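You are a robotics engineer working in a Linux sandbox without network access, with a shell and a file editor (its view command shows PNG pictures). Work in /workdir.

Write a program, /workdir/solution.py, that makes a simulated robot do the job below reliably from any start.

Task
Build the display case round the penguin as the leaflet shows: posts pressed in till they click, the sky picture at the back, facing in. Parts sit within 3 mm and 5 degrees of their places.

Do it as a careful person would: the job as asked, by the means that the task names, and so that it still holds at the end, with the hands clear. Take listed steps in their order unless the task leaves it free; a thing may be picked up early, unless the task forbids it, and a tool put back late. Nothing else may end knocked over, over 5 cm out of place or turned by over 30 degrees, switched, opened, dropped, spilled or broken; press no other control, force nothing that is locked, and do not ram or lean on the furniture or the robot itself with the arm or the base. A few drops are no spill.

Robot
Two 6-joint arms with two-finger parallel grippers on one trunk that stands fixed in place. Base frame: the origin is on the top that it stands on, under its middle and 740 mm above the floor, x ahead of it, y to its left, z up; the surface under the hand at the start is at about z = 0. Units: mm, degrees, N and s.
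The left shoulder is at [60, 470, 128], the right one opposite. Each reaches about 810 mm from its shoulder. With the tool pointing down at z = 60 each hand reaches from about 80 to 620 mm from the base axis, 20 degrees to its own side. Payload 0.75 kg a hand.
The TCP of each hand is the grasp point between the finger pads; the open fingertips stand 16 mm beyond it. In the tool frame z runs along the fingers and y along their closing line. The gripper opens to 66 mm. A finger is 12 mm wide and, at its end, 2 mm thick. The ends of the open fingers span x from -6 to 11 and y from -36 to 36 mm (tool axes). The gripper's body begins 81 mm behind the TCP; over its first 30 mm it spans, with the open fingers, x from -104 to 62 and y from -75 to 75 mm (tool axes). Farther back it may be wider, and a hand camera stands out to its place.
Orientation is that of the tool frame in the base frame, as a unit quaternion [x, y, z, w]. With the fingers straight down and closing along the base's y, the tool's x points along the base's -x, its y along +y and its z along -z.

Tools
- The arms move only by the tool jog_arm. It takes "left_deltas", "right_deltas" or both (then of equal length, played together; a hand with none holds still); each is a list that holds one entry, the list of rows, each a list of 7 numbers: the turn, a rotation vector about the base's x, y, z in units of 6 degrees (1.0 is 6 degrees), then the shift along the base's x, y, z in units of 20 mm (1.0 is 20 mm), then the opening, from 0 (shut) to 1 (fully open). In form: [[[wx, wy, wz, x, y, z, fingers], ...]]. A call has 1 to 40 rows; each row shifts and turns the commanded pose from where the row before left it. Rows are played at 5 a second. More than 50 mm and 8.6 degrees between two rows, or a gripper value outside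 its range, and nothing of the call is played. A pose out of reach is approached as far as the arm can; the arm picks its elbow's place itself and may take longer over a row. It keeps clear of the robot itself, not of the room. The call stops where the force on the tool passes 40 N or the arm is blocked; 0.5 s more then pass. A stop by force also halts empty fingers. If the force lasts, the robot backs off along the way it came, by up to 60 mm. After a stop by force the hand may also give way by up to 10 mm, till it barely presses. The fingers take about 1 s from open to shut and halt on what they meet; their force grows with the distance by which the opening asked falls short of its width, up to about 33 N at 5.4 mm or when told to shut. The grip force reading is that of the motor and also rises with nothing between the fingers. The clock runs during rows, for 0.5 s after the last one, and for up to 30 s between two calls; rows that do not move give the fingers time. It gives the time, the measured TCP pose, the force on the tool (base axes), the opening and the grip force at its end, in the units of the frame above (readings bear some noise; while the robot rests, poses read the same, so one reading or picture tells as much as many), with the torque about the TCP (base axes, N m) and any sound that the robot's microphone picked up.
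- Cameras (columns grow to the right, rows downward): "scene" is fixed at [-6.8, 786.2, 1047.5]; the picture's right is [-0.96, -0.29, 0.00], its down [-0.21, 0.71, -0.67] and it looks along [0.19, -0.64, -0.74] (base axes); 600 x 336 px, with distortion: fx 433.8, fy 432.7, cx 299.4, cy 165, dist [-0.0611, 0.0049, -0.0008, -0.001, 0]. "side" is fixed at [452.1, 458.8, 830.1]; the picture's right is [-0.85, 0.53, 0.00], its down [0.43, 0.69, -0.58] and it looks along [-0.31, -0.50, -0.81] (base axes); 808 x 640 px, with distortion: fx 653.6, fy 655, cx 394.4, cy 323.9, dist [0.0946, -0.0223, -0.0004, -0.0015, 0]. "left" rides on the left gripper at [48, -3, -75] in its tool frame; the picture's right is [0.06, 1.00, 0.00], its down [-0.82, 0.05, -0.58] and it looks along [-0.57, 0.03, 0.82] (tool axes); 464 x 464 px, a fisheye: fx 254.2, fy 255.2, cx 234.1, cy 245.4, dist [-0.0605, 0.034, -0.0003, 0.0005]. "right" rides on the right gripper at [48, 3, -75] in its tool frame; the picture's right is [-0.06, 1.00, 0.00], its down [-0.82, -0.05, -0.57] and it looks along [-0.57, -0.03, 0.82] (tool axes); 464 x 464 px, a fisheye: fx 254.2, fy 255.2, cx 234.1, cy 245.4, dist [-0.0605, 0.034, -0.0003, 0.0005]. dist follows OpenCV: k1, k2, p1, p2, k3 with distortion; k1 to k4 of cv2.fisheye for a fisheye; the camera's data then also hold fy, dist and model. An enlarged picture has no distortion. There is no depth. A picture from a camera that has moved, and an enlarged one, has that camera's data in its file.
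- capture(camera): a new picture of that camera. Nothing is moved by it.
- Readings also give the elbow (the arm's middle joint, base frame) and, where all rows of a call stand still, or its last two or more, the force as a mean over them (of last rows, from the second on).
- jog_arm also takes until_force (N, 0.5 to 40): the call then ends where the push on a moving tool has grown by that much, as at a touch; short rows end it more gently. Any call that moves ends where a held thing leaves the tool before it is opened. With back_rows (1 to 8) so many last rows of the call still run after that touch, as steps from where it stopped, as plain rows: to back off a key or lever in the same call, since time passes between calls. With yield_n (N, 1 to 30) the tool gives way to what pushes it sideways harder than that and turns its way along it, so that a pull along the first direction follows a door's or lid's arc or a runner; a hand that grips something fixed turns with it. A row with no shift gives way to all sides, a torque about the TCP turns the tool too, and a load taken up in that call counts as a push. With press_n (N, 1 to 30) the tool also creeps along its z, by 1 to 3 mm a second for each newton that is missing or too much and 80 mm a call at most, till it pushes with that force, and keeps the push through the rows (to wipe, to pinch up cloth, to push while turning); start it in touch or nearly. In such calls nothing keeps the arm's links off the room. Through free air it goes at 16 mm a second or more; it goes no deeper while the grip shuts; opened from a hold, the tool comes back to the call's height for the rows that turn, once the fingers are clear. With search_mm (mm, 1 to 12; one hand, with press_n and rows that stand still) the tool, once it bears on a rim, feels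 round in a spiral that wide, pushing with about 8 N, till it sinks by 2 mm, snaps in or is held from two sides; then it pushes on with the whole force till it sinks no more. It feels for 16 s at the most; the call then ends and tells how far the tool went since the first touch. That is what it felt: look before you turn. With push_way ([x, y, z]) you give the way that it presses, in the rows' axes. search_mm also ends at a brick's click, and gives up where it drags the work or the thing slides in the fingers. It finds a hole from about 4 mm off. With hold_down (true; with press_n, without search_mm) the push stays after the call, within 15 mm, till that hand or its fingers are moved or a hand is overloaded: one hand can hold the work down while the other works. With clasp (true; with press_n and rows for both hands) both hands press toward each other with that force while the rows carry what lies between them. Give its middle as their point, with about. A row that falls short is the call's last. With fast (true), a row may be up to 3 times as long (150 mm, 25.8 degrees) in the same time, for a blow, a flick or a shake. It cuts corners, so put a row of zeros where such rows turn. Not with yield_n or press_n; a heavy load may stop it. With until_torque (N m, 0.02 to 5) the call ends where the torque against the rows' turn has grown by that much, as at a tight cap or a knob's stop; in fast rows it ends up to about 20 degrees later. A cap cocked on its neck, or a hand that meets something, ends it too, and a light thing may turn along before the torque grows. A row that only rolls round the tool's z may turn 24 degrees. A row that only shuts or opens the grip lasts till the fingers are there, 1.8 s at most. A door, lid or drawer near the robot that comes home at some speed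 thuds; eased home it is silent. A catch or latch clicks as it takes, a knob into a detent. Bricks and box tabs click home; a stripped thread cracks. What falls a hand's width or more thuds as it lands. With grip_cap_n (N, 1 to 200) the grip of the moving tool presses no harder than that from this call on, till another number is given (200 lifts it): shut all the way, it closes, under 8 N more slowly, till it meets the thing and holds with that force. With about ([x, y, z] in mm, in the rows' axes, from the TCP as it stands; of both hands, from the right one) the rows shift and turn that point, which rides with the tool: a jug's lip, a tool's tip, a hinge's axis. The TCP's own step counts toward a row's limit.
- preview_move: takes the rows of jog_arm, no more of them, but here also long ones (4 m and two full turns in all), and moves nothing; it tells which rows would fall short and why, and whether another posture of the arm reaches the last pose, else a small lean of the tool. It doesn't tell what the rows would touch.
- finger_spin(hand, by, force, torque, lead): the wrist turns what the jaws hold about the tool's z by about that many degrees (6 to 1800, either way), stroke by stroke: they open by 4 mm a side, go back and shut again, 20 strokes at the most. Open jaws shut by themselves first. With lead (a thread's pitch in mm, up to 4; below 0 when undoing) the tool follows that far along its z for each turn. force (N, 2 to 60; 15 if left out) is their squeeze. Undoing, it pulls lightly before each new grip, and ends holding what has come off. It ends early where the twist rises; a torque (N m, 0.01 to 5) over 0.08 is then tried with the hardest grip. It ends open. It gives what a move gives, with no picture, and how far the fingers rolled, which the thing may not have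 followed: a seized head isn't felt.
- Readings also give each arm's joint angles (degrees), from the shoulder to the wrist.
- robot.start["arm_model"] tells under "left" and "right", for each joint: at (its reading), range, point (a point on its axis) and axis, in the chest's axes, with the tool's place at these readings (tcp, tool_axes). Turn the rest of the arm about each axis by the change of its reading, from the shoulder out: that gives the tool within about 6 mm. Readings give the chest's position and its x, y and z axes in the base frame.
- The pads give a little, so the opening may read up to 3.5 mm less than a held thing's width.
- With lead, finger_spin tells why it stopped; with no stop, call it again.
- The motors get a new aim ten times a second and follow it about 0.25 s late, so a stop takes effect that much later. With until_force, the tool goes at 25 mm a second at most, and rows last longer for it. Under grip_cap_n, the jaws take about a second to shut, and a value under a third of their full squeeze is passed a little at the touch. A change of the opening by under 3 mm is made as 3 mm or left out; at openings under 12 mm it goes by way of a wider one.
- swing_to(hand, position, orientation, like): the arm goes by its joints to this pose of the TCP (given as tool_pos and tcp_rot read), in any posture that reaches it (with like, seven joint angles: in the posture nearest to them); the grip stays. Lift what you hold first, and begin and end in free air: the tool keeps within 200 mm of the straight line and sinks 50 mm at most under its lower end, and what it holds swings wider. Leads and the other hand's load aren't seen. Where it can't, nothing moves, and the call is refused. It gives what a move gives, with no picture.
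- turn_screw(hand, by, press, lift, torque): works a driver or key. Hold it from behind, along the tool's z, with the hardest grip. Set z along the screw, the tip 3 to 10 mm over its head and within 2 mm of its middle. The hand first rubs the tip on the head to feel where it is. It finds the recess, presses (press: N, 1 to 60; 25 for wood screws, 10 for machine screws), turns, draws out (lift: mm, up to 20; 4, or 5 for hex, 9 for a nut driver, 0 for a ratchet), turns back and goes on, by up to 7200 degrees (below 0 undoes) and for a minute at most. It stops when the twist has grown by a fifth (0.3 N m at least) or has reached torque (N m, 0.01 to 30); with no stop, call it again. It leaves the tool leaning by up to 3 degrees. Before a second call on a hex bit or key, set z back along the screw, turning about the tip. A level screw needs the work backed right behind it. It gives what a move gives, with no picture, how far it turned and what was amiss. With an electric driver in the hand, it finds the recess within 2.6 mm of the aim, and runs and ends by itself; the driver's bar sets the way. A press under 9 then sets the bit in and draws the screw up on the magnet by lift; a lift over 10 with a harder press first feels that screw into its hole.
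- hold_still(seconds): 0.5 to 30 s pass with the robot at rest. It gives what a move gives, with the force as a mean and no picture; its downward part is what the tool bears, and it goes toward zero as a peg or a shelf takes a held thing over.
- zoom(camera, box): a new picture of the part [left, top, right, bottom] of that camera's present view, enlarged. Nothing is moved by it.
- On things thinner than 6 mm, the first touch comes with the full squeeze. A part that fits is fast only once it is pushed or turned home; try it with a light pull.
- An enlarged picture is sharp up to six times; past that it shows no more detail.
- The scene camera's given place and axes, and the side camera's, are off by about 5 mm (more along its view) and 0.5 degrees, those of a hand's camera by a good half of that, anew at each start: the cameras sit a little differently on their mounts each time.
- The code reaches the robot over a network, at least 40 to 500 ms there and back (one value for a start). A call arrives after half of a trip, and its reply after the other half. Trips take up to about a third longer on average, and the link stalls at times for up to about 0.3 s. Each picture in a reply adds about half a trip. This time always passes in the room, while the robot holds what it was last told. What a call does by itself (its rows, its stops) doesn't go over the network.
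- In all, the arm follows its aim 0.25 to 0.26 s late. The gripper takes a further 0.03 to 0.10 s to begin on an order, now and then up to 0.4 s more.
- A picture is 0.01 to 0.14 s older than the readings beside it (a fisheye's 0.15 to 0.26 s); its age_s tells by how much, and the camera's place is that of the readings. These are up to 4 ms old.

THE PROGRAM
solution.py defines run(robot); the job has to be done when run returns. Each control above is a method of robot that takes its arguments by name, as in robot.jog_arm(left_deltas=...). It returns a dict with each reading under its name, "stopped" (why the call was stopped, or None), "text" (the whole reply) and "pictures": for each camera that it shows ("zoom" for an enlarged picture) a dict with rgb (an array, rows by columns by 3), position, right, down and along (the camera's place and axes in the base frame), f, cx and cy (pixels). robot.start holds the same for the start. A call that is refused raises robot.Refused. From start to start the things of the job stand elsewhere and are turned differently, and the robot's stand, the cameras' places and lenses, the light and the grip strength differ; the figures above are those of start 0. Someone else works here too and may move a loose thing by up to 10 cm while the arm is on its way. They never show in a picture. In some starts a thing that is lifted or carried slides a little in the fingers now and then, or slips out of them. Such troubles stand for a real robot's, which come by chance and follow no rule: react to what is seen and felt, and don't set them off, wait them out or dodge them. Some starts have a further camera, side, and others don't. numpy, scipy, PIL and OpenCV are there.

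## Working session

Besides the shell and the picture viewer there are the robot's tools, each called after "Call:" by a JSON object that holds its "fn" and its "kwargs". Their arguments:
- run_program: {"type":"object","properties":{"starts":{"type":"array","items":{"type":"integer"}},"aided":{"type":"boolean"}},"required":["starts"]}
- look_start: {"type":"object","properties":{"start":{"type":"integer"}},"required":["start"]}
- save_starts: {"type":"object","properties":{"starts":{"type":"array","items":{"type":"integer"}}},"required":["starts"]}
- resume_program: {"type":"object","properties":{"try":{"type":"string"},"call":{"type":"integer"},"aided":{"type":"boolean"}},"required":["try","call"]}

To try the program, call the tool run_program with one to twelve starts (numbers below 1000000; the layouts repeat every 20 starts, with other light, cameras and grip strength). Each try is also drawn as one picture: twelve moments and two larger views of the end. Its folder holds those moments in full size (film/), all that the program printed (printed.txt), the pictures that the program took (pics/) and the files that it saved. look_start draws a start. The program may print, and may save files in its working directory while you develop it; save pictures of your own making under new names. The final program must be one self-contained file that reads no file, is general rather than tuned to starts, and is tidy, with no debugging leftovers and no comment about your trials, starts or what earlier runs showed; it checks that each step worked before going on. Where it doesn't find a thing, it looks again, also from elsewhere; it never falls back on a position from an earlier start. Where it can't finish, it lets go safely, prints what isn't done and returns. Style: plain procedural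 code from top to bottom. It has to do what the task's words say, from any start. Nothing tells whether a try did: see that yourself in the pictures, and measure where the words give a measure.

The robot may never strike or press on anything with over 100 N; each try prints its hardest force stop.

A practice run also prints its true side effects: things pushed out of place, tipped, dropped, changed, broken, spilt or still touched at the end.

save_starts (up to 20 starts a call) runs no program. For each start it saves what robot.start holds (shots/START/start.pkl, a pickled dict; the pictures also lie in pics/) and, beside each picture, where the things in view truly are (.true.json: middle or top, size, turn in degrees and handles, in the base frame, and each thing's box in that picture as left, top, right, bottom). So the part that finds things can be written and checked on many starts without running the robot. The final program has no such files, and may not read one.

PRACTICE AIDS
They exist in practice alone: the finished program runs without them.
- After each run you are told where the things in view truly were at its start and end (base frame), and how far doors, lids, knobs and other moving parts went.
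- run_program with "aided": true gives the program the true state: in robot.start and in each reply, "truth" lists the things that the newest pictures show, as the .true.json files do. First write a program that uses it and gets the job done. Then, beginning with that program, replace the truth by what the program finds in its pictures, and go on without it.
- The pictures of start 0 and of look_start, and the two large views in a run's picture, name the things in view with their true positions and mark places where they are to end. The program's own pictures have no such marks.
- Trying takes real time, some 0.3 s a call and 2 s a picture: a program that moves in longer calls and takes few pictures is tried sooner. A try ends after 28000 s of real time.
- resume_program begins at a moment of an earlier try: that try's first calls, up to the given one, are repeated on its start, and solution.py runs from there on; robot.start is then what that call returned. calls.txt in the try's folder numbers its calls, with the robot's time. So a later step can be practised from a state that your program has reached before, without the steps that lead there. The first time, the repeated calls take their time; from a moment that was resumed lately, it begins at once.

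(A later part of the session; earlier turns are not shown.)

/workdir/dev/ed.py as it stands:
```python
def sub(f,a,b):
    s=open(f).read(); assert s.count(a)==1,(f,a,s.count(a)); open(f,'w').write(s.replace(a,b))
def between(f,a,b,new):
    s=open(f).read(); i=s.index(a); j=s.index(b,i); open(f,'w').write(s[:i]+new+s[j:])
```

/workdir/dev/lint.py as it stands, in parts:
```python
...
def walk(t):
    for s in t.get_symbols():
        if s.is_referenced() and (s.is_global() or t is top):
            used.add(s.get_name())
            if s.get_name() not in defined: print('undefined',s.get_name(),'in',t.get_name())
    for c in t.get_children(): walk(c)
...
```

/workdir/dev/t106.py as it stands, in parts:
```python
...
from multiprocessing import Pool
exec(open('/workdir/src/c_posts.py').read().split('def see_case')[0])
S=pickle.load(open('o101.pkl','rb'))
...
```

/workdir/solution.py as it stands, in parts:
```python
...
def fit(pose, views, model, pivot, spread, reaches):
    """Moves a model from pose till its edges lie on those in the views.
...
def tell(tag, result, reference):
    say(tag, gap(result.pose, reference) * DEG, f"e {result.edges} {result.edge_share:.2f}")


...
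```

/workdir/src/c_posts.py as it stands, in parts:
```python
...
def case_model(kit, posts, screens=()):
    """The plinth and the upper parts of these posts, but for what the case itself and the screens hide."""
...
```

Call:
{"fn": "run_program", "kwargs": {"starts": [328,320,321,322,323,324]}}

```text
start 328: the program ran to its end; ended at 901 s after 745 calls; force stops 0; side effects: none; picture: runs/035_start328/film.png
truly, at the start (base frame, mm): sky pane middle [370.0, -165.0, 68.0], turned -90.0 degrees; clear pane middle [310.0, -165.0, 68.0], turned -90.0 degrees; clear pane middle [250.0, -165.0, 68.0], turned -90.0 degrees; clear pane middle [190.0, -165.0, 68.0], turned -90.0 degrees; case lid middle [228.0, 353.0, 22.0], turned 89.0 degrees; grooved corner post middle [355.0, 340.0, 75.0], turned -90.0 degrees; grooved corner post middle [355.0, 285.0, 75.0], turned -90.0 degrees; grooved corner post middle [355.0, 230.0, 75.0], turned -90.0 degrees; grooved corner post middle [355.0, 175.0, 75.0], turned -90.0 degrees; penguin plinth middle [275.0, 50.0, 54.0], turned -90.0 degrees; blue work board middle [295.0, 50.0, 16.0], turned -90.0 degrees; display case leaflet middle [576.0, 70.0, 133.0], turned -89.0 degrees; clay doughnut middle [240.0, 630.0, 9.0], turned 90.0 degrees
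truly, at the end (base frame, mm): sky pane middle [329.0, 29.0, 86.0], turned -89.0 degrees; clear pane middle [278.0, -25.0, 86.0], turned -179.0 degrees; clear pane middle [225.0, 27.0, 86.0], turned -89.0 degrees; clear pane middle [276.0, 80.0, 86.0], turned 1.0 degrees; case lid middle [277.0, 27.0, 154.0], turned 91.0 degrees; grooved corner post middle [330.0, -24.0, 83.0], turned -89.0 degrees; grooved corner post middle [226.0, -26.0, 83.0], turned -88.0 degrees; grooved corner post middle [224.0, 78.0, 83.0], turned -89.0 degrees; grooved corner post middle [328.0, 80.0, 83.0], turned -89.0 degrees; penguin plinth middle [277.0, 27.0, 54.0], turned -89.0 degrees; blue work board middle [296.0, 46.0, 16.0], turned -90.0 degrees; display case leaflet middle [576.0, 70.0, 133.0], turned -89.0 degrees; clay doughnut middle [240.0, 630.0, 9.0], turned 90.0 degrees
truly, parts that move: pink mailer right inner wall turns from 90 (shut) to 0 (open) degrees: 0 at the start, 0 to 0 on the way, 0 at the end; pink mailer right wall top turns from 90 (shut) to 0 (open) degrees: 0 at the start, 0 to 0 on the way, 0 at the end; pink mailer right back ear turns from 90 (shut) to 0 (open) degrees: 0 at the start, 0 to 0 on the way, 0 at the end; pink mailer right lid wing turns from 90 (shut) to 0 (open) degrees: 0 at the start, 0 to 0 on the way, 0 at the end
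The display case is built.

start 320: the program ran to its end; ended at 984 s after 775 calls; force stops 0; side effects: none; picture: runs/035_start320/film.png
truly, at the start (base frame, mm): sky pane middle [370.0, -215.0, 68.0], turned -90.0 degrees; clear pane middle [310.0, -215.0, 68.0], turned -90.0 degrees; clear pane middle [250.0, -215.0, 68.0], turned -90.0 degrees; clear pane middle [190.0, -215.0, 68.0], turned -90.0 degrees; case lid middle [154.0, 174.0, 22.0], turned 0.0 degrees; grooved corner post middle [355.0, 290.0, 75.0], turned -90.0 degrees; grooved corner post middle [355.0, 235.0, 75.0], turned -90.0 degrees; grooved corner post middle [355.0, 180.0, 75.0], turned -90.0 degrees; grooved corner post middle [355.0, 125.0, 75.0], turned -90.0 degrees; penguin plinth middle [275.0, 0.0, 54.0], turned -90.0 degrees; blue work board middle [295.0, 0.0, 16.0], turned -90.0 degrees; display case leaflet middle [577.0, 21.0, 133.0], turned -92.0 degrees
truly, at the end (base frame, mm): sky pane middle [329.0, -48.0, 86.0], turned -89.0 degrees; clear pane middle [277.0, -101.0, 86.0], turned -179.0 degrees; clear pane middle [225.0, -49.0, 86.0], turned -89.0 degrees; clear pane middle [277.0, 4.0, 86.0], turned 1.0 degrees; case lid middle [277.0, -49.0, 154.0], turned 1.0 degrees; grooved corner post middle [330.0, -100.0, 83.0], turned -89.0 degrees; grooved corner post middle [226.0, -101.0, 83.0], turned -89.0 degrees; grooved corner post middle [225.0, 3.0, 83.0], turned -90.0 degrees; grooved corner post middle [329.0, 4.0, 83.0], turned -89.0 degrees; penguin plinth middle [277.0, -49.0, 54.0], turned -89.0 degrees; blue work board middle [298.0, -8.0, 16.0], turned -90.0 degrees; display case leaflet middle [577.0, 21.0, 133.0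], turned -92.0 degrees; clay doughnut middle [240.0, 580.0, 9.0], turned 90.0 degrees
The display case is built.

start 321: the program ran to its end; ended at 820 s after 759 calls; force stops 0; side effects: none; picture: runs/035_start321/film.png
truly, at the start (base frame, mm): sky pane middle [420.0, -165.0, 68.0], turned -90.0 degrees; clear pane middle [360.0, -165.0, 68.0], turned -90.0 degrees; clear pane middle [300.0, -165.0, 68.0], turned -90.0 degrees; clear pane middle [240.0, -165.0, 68.0], turned -90.0 degrees; case lid middle [256.0, 329.0, 22.0], turned -93.0 degrees; grooved corner post middle [405.0, 340.0, 75.0], turned -90.0 degrees; grooved corner post middle [405.0, 285.0, 75.0], turned -90.0 degrees; grooved corner post middle [405.0, 230.0, 75.0], turned -90.0 degrees; grooved corner post middle [405.0, 175.0, 75.0], turned -90.0 degrees; penguin plinth middle [325.0, 50.0, 54.0], turned -90.0 degrees; blue work board middle [345.0, 50.0, 16.0], turned -90.0 degrees; display case leaflet middle [634.0, -27.0, 133.0], turned -90.0 degrees
truly, at the end (base frame, mm): sky pane middle [376.0, 43.0, 86.0], turned -90.0 degrees; clear pane middle [325.0, -9.0, 86.0], turned 179.0 degrees; clear pane middle [273.0, 44.0, 86.0], turned -90.0 degrees; clear pane middle [325.0, 95.0, 86.0], turned -1.0 degrees; case lid middle [325.0, 43.0, 154.0], turned -91.0 degrees; grooved corner post middle [376.0, -9.0, 83.0], turned -90.0 degrees; grooved corner post middle [272.0, -8.0, 83.0], turned -90.0 degrees; grooved corner post middle [273.0, 96.0, 83.0], turned -90.0 degrees; grooved corner post middle [377.0, 95.0, 83.0], turned -91.0 degrees; penguin plinth middle [325.0, 44.0, 54.0], turned -91.0 degrees; blue work board middle [345.0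, 50.0, 16.0], turned -90.0 degrees; display case leaflet middle [634.0, -27.0, 133.0], turned -90.0 degrees; clay doughnut middle [290.0, 630.0, 9.0], turned 90.0 degrees
truly, parts that move: pink mailer right inner wall turns from 90 (shut) to 0 (open) degrees: 0 at the start, 0 to 0 on the way, 0 at the end; pink mailer right wall top turns from 90 (shut) to 0 (open) degrees: 0 at the start, 0 to 0 on the way, 0 at the end
The display case is built.

start 322: the program ran to its end; ended at 627 s after 562 calls; force stops 0; side effects: none; picture: runs/035_start322/film.png
truly, at the start (base frame, mm): sky pane middle [370.0, -215.0, 68.0], turned -90.0 degrees; clear pane middle [310.0, -215.0, 68.0], turned -90.0 degrees; clear pane middle [250.0, -215.0, 68.0], turned -90.0 degrees; clear pane middle [190.0, -215.0, 68.0], turned -90.0 degrees; case lid middle [248.0, 233.0, 22.0], turned 88.0 degrees; grooved corner post middle [355.0, 290.0, 75.0], turned -90.0 degrees; grooved corner post middle [355.0, 235.0, 75.0], turned -90.0 degrees; grooved corner post middle [355.0, 180.0, 75.0], turned -90.0 degrees; grooved corner post middle [355.0, 125.0, 75.0], turned -90.0 degrees; penguin plinth middle [275.0, 0.0, 54.0], turned -90.0 degrees; blue work board middle [295.0, 0.0, 16.0], turned -90.0 degrees; display case leaflet middle [574.0, -40.0, 133.0], turned -87.0 degrees
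truly, at the end (base frame, mm): sky pane middle [328.0, -47.0, 86.0], turned -88.0 degrees; clear pane middle [310.0, -215.0, 68.0], turned -90.0 degrees; clear pane middle [250.0, -215.0, 68.0], turned -90.0 degrees; clear pane middle [274.0, 14.0, 86.0], turned -178.0 degrees; case lid middle [248.0, 233.0, 22.0], turned 88.0 degrees; grooved corner post middle [330.0, -100.0, 83.0], turned -88.0 degrees; grooved corner post middle [226.0, -103.0, 83.0], turned -87.0 degrees; grooved corner post middle [223.0, 1.0, 83.0], turned -88.0 degrees; grooved corner post middle [327.0, 4.0, 83.0], turned -87.0 degrees; penguin plinth middle [277.0, -49.0, 54.0], turned -88.0 degrees; blue work board middle [295.0, 0.0, 16.0], turned -90.0 degrees; display case leaflet middle [574.0, -40.0, 133.0], turned -87.0 degrees; clay doughnut middle [240.0, 580.0, 9.0], turned 90.0 degrees
Stopped, since a pane is not seen to be down. Not done: left pane, right pane, front pane, lid.

start 323: the program ran to its end; ended at 1066 s after 777 calls; force stops 0; side effects: none; picture: runs/035_start323/film.png
truly, at the start (base frame, mm): sky pane middle [370.0, -215.0, 68.0], turned -90.0 degrees; clear pane middle [310.0, -215.0, 68.0], turned -90.0 degrees; clear pane middle [250.0, -215.0, 68.0], turned -90.0 degrees; clear pane middle [190.0, -215.0, 68.0], turned -90.0 degrees; case lid middle [152.0, 248.0, 22.0], turned 100.0 degrees; grooved corner post middle [355.0, 290.0, 75.0], turned -90.0 degrees; grooved corner post middle [355.0, 235.0, 75.0], turned -90.0 degrees; grooved corner post middle [355.0, 180.0, 75.0], turned -90.0 degrees; grooved corner post middle [355.0, 125.0, 75.0], turned -90.0 degrees; penguin plinth middle [275.0, 0.0, 54.0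], turned -90.0 degrees; blue work board middle [295.0, 0.0, 16.0], turned -90.0 degrees; display case leaflet middle [580.0, 15.0, 133.0], turned -87.0 degrees; clay doughnut middle [240.0, 580.0, 9.0], turned 90.0 degrees
truly, at the end (base frame, mm): sky pane middle [327.0, -55.0, 86.0], turned -88.0 degrees; clear pane middle [277.0, -108.0, 86.0], turned -178.0 degrees; clear pane middle [223.0, -58.0, 86.0], turned -88.0 degrees; clear pane middle [274.0, -4.0, 86.0], turned 2.0 degrees; case lid middle [276.0, -57.0, 154.0], turned 92.0 degrees; grooved corner post middle [329.0, -107.0, 83.0], turned -88.0 degrees; grooved corner post middle [225.0, -110.0, 83.0], turned -88.0 degrees; grooved corner post middle [222.0, -6.0, 83.0], turned -88.0 degrees; grooved corner post middle [326.0, -3.0, 83.0], turned -88.0 degrees; penguin plinth middle [275.0, -56.0, 54.0], turned -88.0 degrees; blue work board middle [295.0, 0.0, 16.0], turned -90.0 degrees; display case leaflet middle [580.0, 15.0, 133.0], turned -87.0 degrees; clay doughnut middle [240.0, 580.0, 9.0], turned 90.0 degrees
truly, parts that move: pink mailer right inner wall turns from 90 (shut) to 0 (open) degrees: 0 at the start, 0 to 0 on the way, 0 at the end
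The display case is built.

start 324: the program ran to its end; ended at 844 s after 764 calls; force stops 0; side effects: none; picture: runs/035_start324/film.png
truly, at the start (base frame, mm): sky pane middle [370.0, -215.0, 68.0], turned -90.0 degrees; clear pane middle [310.0, -215.0, 68.0], turned -90.0 degrees; clear pane middle [250.0, -215.0, 68.0], turned -90.0 degrees; clear pane middle [190.0, -215.0, 68.0], turned -90.0 degrees; case lid middle [247.0, 302.0, 22.0], turned 169.0 degrees; grooved corner post middle [355.0, 290.0, 75.0], turned -90.0 degrees; grooved corner post middle [355.0, 235.0, 75.0], turned -90.0 degrees; grooved corner post middle [355.0, 180.0, 75.0], turned -90.0 degrees; grooved corner post middle [355.0, 125.0, 75.0], turned -90.0 degrees; penguin plinth middle [275.0, 0.0, 54.0], turned -90.0 degrees; blue work board middle [295.0, 0.0, 16.0], turned -90.0 degrees; display case leaflet middle [582.0, 33.0, 133.0], turned -90.0 degrees
truly, at the end (base frame, mm): sky pane middle [327.0, -8.0, 86.0], turned -90.0 degrees; clear pane middle [276.0, -60.0, 86.0], turned -180.0 degrees; clear pane middle [224.0, -8.0, 86.0], turned -89.0 degrees; clear pane middle [275.0, 44.0, 86.0], turned 0.0 degrees; case lid middle [276.0, -8.0, 154.0], turned -179.0 degrees; grooved corner post middle [328.0, -59.0, 83.0], turned -89.0 degrees; grooved corner post middle [224.0, -60.0, 83.0], turned -89.0 degrees; grooved corner post middle [223.0, 44.0, 83.0], turned -90.0 degrees; grooved corner post middle [327.0, 45.0, 83.0], turned -89.0 degrees; penguin plinth middle [276.0, -7.0, 54.0], turned -89.0 degrees; blue work board middle [295.0, 0.0, 16.0], turned -90.0 degrees; display case leaflet middle [582.0, 33.0, 133.0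], turned -90.0 degrees; clay doughnut middle [240.0, 580.0, 9.0], turned 90.0 degrees
truly, parts that move: pink mailer right inner wall turns from 90 (shut) to 0 (open) degrees: 0 at the start, 0 to 0 on the way, 0 at the end; pink mailer right wall top turns from 90 (shut) to 0 (open) degrees: 0 at the start, 0 to 0 on the way, 0 at the end
The display case is built.
```

```bash
cd /workdir; dev/sm 035; grep -vE 'glide|slide' runs/035_start322/say.txt | sed -n '/PANE left/,$p' | cut -c1-140 | head -70
```

```text
320: P P <152  n35 !! INJECT shove left 23 4> P <161  n35 LOST 0> <167  n37 LOST 0> <170  n38 LOST 108> P | backr | leftl <511  n112 !! INJECT shove left 41 -7> | rightr <547  n119 RETRY the posts are not to be seen> | rightr | frontr | LID     [-0.04 -0.02 -0.02 -0.6 -0.44 -0.05]
321: P P P P | backr <376  n86 !! INJECT shove left 31 7> | leftl <413  n94 RETRY the posts are not to be seen> | leftl | rightr | frontr <672  n155 !! INJECT shove right 23 -8> | LID <709  n162 NOT SEEN>     [-0.03 0. -0.02 0.62 -0.49 -0.23]
322: P P P P <284  n66 !! INJECT shove left 43 -6> | backr <319  n73 RETRY the posts are not to be seen> | backr <403  n94 !! INJECT shove left 15 3> | leftr <468  n107 peck> <504  n112 LOST 0> h0.019 h0.045 h0.025 <514  n119 RETRY a pane is not seen to be down> h0.012 h0.04 h0.013 <529  n126 RETRY a pane is not seen to be down> h0.013 h0.042 h0.013 <543  n133 RETRY a pane is not seen to be down> h0.014 h0.042 h0.013 <557  n140 TROUBLE a pane is not seen to be down> 
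323: P P P P | backr | leftl <469  n107 !! INJECT shove left 18 -6> | rightr <580  n129 !! INJECT shove left 48 -4> | frontr <616  n136 RETRY the posts are not to be seen> | frontr | LID <738  n167 peck> <747  n167 peck>     [-0.07 0.04 -0.07 0.44 -0.48 -0.18]
324: P P P P | backr | leftl | rightr <546  n127 !! INJECT shove left 56 1> | frontr <582  n134 RETRY the posts are not to be seen> | frontr <669  n155 !! INJECT shove right 48 1> | LID <706  n161 RETRY the posts are not to be seen> | LID     [-0.04 0.01 -0. 0.68 -0.6 -0.12]
328: P <92  n20 !! INJECT shove left 17 3> P P P | backr | leftl <488  n109 !! INJECT shove left 24 -1> | rightr | frontr | LID     [-0.07 0.01 0.27 0.27 -0.37 -0.14]
 409   470 n94  PANE left right [  0.    0.  103.6]
 428   492 n96    taken  r 0.1 -0.9 -0.3 | 2.6 -1.4 -0.5 F 2.8 -0.2 2.1 w 1.9 32.6
 438   502 n101 case [-0.    0.    0.33  0.77 -1.87  0.  ] e 28 0.65
 438   502 n101 posts [-0.   -0.    0.43  0.28 -0.11  0.  ] e 214 0.78
 438   502 n101 case [-0.    0.   -0.15  0.55 -1.82  0.  ] e 29 0.51
 438   502 n101 posts [-0.    0.    0.37  0.52 -0.51  0.  ] e 136 0.69
 438   502 n101 pane [ 0.39 -0.4   0.02  5.95  0.07  2.14] 23 38 0.76
 449   510 n106 case [ 0.   -0.   -0.24 -0.08 -0.58  0.  ] e 30 0.68
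 449   510 n106 posts [ 0.   -0.   -0.29 -0.12 -0.38  0.  ] e 217 0.79
 449   510 n106 case [ 0.   -0.    0.05  0.04 -0.2  -0.  ] e 30 0.61
 449   510 n106 posts [-0.    0.    0.08  0.1  -0.06  0.  ] e 144 0.75
 449   510 n106 pane [ 0.24 -0.09 -0.05 -1.83  0.1  -1.3 ] 41 41 0.71
 468   530 n107 peck
 482   540 n111 case [ 0.   -0.   -0.04 -0.07 -0.03 -0.  ] e 30 0.68
 482   540 n111 posts [-0.   -0.   -0.1  -0.12  0.12  0.  ] e 209 0.76
 482   540 n111 case [ 0.   -0.    0.06  0.05 -0.15 -0.  ] e 30 0.60
 482   540 n111 posts [ 0.   -0.    0.08  0.08 -0.02 -0.  ] e 131 0.73
 482   540 n111 pane [ 0.23 -0.44  0.06  1.35  0.11 -2.58] 35 35 0.73
 482   540 n112 corners [ 49.54  -0.83 -17.13 -46.36  -0.21 -12.76]
 498   557 n112   seated r -0.3 -0.9 0.5 | 2.1 0.3 4.3 F 0.1 1.6 5.2 w 1.8
 504   564 n112 LOST 0
 508   568 n115 home 0.019
 511   572 n117 home 0.045
 514   573 n119 home 0.025
 514   573 n119 RETRY a pane is not seen to be down
 520   583 n120 case [ -0.    -0.    -0.15  -0.27 -10.45   0.  ] e 27 0.84
 523   589 n122 home 0.012
 526   590 n124 home 0.04
 529   592 n126 home 0.013
 529   592 n126 RETRY a pane is not seen to be down
 534   597 n127 case [ 0.    0.    0.15  0.3  -0.07  0.  ] e 28 0.88
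 537   603 n129 home 0.013
 540   604 n131 home 0.042
 543   606 n133 home 0.013
 543   606 n133 RETRY a pane is not seen to be down
 548   612 n134 case [-0.   -0.   -0.12  0.03 -0.11 -0.  ] e 28 0.85
 551   617 n136 home 0.014
 554   619 n138 home 0.042
 557   620 n140 home 0.013
 557   620 n140 TROUBLE a pane is not seen to be down
```

```bash
cd /workdir/src; ./mk final; wc ../solution.py; grep -nE 'say|tell\(|note|trace|record|debug|DEG|pickle|open\(' ../solution.py | head -20; python3 -m pyflakes ../solution.py 2>&1 | head; sed -n '/-- the plinth/,/-- the posts/p' ../solution.py; sed -n '/-- the job/,$p' ../solution.py
```

```text
unused []
long lines []
 1348  7888 59365 ../solution.py
python3.13: No module named pyflakes
# ---------------------------------------------------------------- the plinth

def watch(hand, place, heading):
    """Sends an empty hand to look down at a place on the case from its own side."""
    move(hand, shift(*apply(hand.kit.case, place)) @ spin(z=-heading * hand.side) @ aim((-135, 0, 85), 0, 38))


def case_model(kit, posts, screens=()):
    """The plinth and the upper parts of these posts, but for what the case itself and the screens hide."""
    def model(eye, reach):
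        edges = np.concatenate([np.zeros((0, 3, 3))] + [outline(box, eye, 4, 0.5) for box in posts])
        parts = [("walnut", plinth_edges(eye)), ("any", edges[(edges[:, 0, 2] > 80) & (edges[:, 0, 2] < 139)])]
        return [(kind, edges[~hidden(edges[:, 0] + edges[:, 2], eye, [PENGUIN, *kit.posts, *screens])])
                for kind, edges in parts if len(edges)]

    return model


def fit_plinth(kit, guess, views, farthest):
    """Fits the plinth's outline, which is sought up to farthest mm from guess."""
    result = fit(guess, views, case_model(kit, []), guess[:3, 3], (0.01, 0.01, 5, 5, 5, 0.01),
                 [reach for reach in (14, 10, 6, 4, 2.5, 1.5) if reach <= farthest])
    return result


def case_guess(view, case, model):
    """The pose, up to about 110 mm from this one, at which the case's outline has most contrast."""
    image = np.log(smooth(view) + 20)
    steps = np.arange(-18.0, 19, 4)
    shifts = np.stack(np.meshgrid(steps, steps, [0]), -1).reshape(-1, 3)
    guesses = []
    for x, y, yaw in product(range(-100, 101, 40), range(-100, 101, 40), range(-36, 37, 3)):
        pose = shift(x, y) @ case @ spin(z=yaw)
        scores = 0
        for kind, edges in model(apply(inverse(pose), view.pose[:3, 3]), 0):
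            sides = (apply(pose, edges[:, 0] + way * edges[:, 2]) + shifts[:, None] for way in (-2.5, 2.5))
            inner, outer = (sample(image, pixels_of(view, points)) for points in sides)
            contrast = 2 * (outer - inner)[..., 2] if kind == "walnut" else 1.2 * np.linalg.norm(outer - inner, axis=2)
            scores = scores + np.tanh(contrast).mean(1)
        guesses.append((shift(*shifts[scores.argmax()]) @ pose, scores.max() - 0.001 * np.hypot(x, y)))
    return max(guesses, key=lambda guess: guess[1])[0]


def find_case(hand):
    """Seeks the case, which stands loose, all round its last place; tells whether it is seen."""
    kit = hand.kit
    view = look(hand)[0]
    result = fit_plinth(kit, case_guess(view, kit.case, case_model(kit, kit.posts)), [view], 10)
    if result.edges < 15 or result.edge_share < 0.55:
        return False
    kit.case = result.pose
    return True


def see_case(hand, *points):
    """Follows small shifts of the plinth. Gives a close-up of it and of the points."""
    kit = hand.kit
    corners = apply(kit.case, [(x, y, z) for x in (-70, 70) for y in (-70, 70) for z in (9, 70)])
    view = look(hand, [*corners, *points])[1]
    result = fit_plinth(kit, kit.case, [view], 14)
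    if result.edges < 15 or result.edge_share < 0.55:
        raise Trouble("the plinth is not to be seen")
    kit.case = result.pose
    return view


# ---------------------------------------------------------------- the posts
# ---------------------------------------------------------------- the job

def survey(kit):
    """Takes both hands aside and finds the case anew."""
    for hand in kit.hands:
        park(hand)
    for hand in kit.hands:
        if hand.origin is None and find_case(hand):
            break


def persist(kit, step, *arguments):
    """Does a step. If it goes wrong, the hands draw back, look again and take it up anew."""
    for _ in range(3):
        try:
            return step(*arguments)
        except Trouble:
            survey(kit)
    return step(*arguments)


def put_back(hand):
    """Returns the held part to where it was taken from."""
    for aside, height in ((75, 165), (0, 36)):
        move(hand, shift(0, aside * hand.side, height) @ hand.origin)
        with suppress(Trouble):
            look(hand)
    peck(hand, shift(z=1) @ hand.origin, (0, 0, 0), [(0, 0), (1, 1), (-1, 1), (-1, -1), (1, -1)])
    bear_down(hand, hand.angles, 0)
    release(hand, hand.width + 20)


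def build(kit, undone):
    """Builds the case, and strikes each part off the list once it is in place."""
    left, right = kit.hands
    calibrate(left)
    calibrate(right)
    sky = persist(kit, find_sky, right)
    clear = [place for place in RACKED_PANES if place != sky]
    survey(kit)
    for place, (x, y), post in zip(RACKED_POSTS, SOCKETS, SET_POSTS):
        persist(kit, fit_post, left, right, place, shift(x, y, 31))
        kit.posts.append(post)
        undone.pop(0)
    survey(kit)
    for place, side in ((sky, "back"), (clear[2], "left"), (clear[0], "right"), (clear[1], "front")):
        watcher = persist(kit, fit_pane, left, right, place, side)
        persist(kit, check_pane, watcher, side)
        undone.pop(0)
    persist(kit, fit_the_lid, left, right)
    persist(kit, check_lid, left, right)
    undone.pop(0)


def run(robot):
    kit = SimpleNamespace(case=np.eye(4), posts=[], clicked=False)
    kit.hands = [make_hand(robot, name, kit) for name in ("left", "right")]
    undone = ["back right post", "front right post", "front left post", "back left post",
              "sky pane", "left pane", "right pane", "front pane", "lid"]
    try:
        build(kit, undone)
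        print("The display case is built.")
    except (Trouble, robot.Refused) as trouble:
        print(f"Stopped, since {trouble}. Not done: {', '.join(undone)}.")
    for hand in sorted(kit.hands, key=lambda each: each.origin is not None):
        with suppress(Trouble, robot.Refused):
            park(hand)
            if hand.origin is not None:
                put_back(hand)
                park(hand)
```

```bash
cd /workdir/src; PYTHONPATH=../dev python3 - <<'E'
from ed import *
between('c_posts.py','    result = fit(guess, views, case_model(kit, [])','def case_guess','''    reaches = [reach for reach in (14, 10, 6, 4, 2.5, 1.5) if reach <= farthest]
    return fit(guess, views, case_model(kit, []), guess[:3, 3], (0.01, 0.01, 5, 5, 5, 0.01), reaches)


''')
sub('c_posts.py','''[view], 10)
''','''[view], 10)
    tell("case", result, kit.case)
''')
sub('c_posts.py','''[view], 14)
''','''[view], 14)
    tell("case", result, kit.case)
''')
E
./mk final; sed -n '/-- the posts/,/-- the job/p' ../solution.py | grep -vE '^\s*$' | sed -n '1,420p' | grep -nE '^\s+(result|[a-z_]+) = .*$' | wc -l; python3 - <<'E'
import ast
t=ast.parse(open('/workdir/solution.py').read())
for f in ast.walk(t):
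    if isinstance(f,ast.FunctionDef):
        st={n.id for n in ast.walk(f) if isinstance(n,ast.Name) and isinstance(n.ctx,ast.Store)}|{a.arg for a in f.args.args}
        ld={n.id for n in ast.walk(f) if isinstance(n,ast.Name) and isinstance(n.ctx,ast.Load)}
        if st-ld-{'_'}: print(f.name,st-ld-{'_'})
        b=f.body
        if len(b)>1 and isinstance(b[-1],ast.Return) and isinstance(b[-1].value,ast.Name) and isinstance(b[-2],ast.Assign) and getattr(b[-2].targets[0],'id',0)==b[-1].value.id: print('ret',f.name)
E
cp ../solution.py old6/final1.py
```

```text
unused []
long lines []
85
clasp {'part'}
post_model {'reach'}
lid_model {'reach'}
model {'reach'}
model {'reach'}
```

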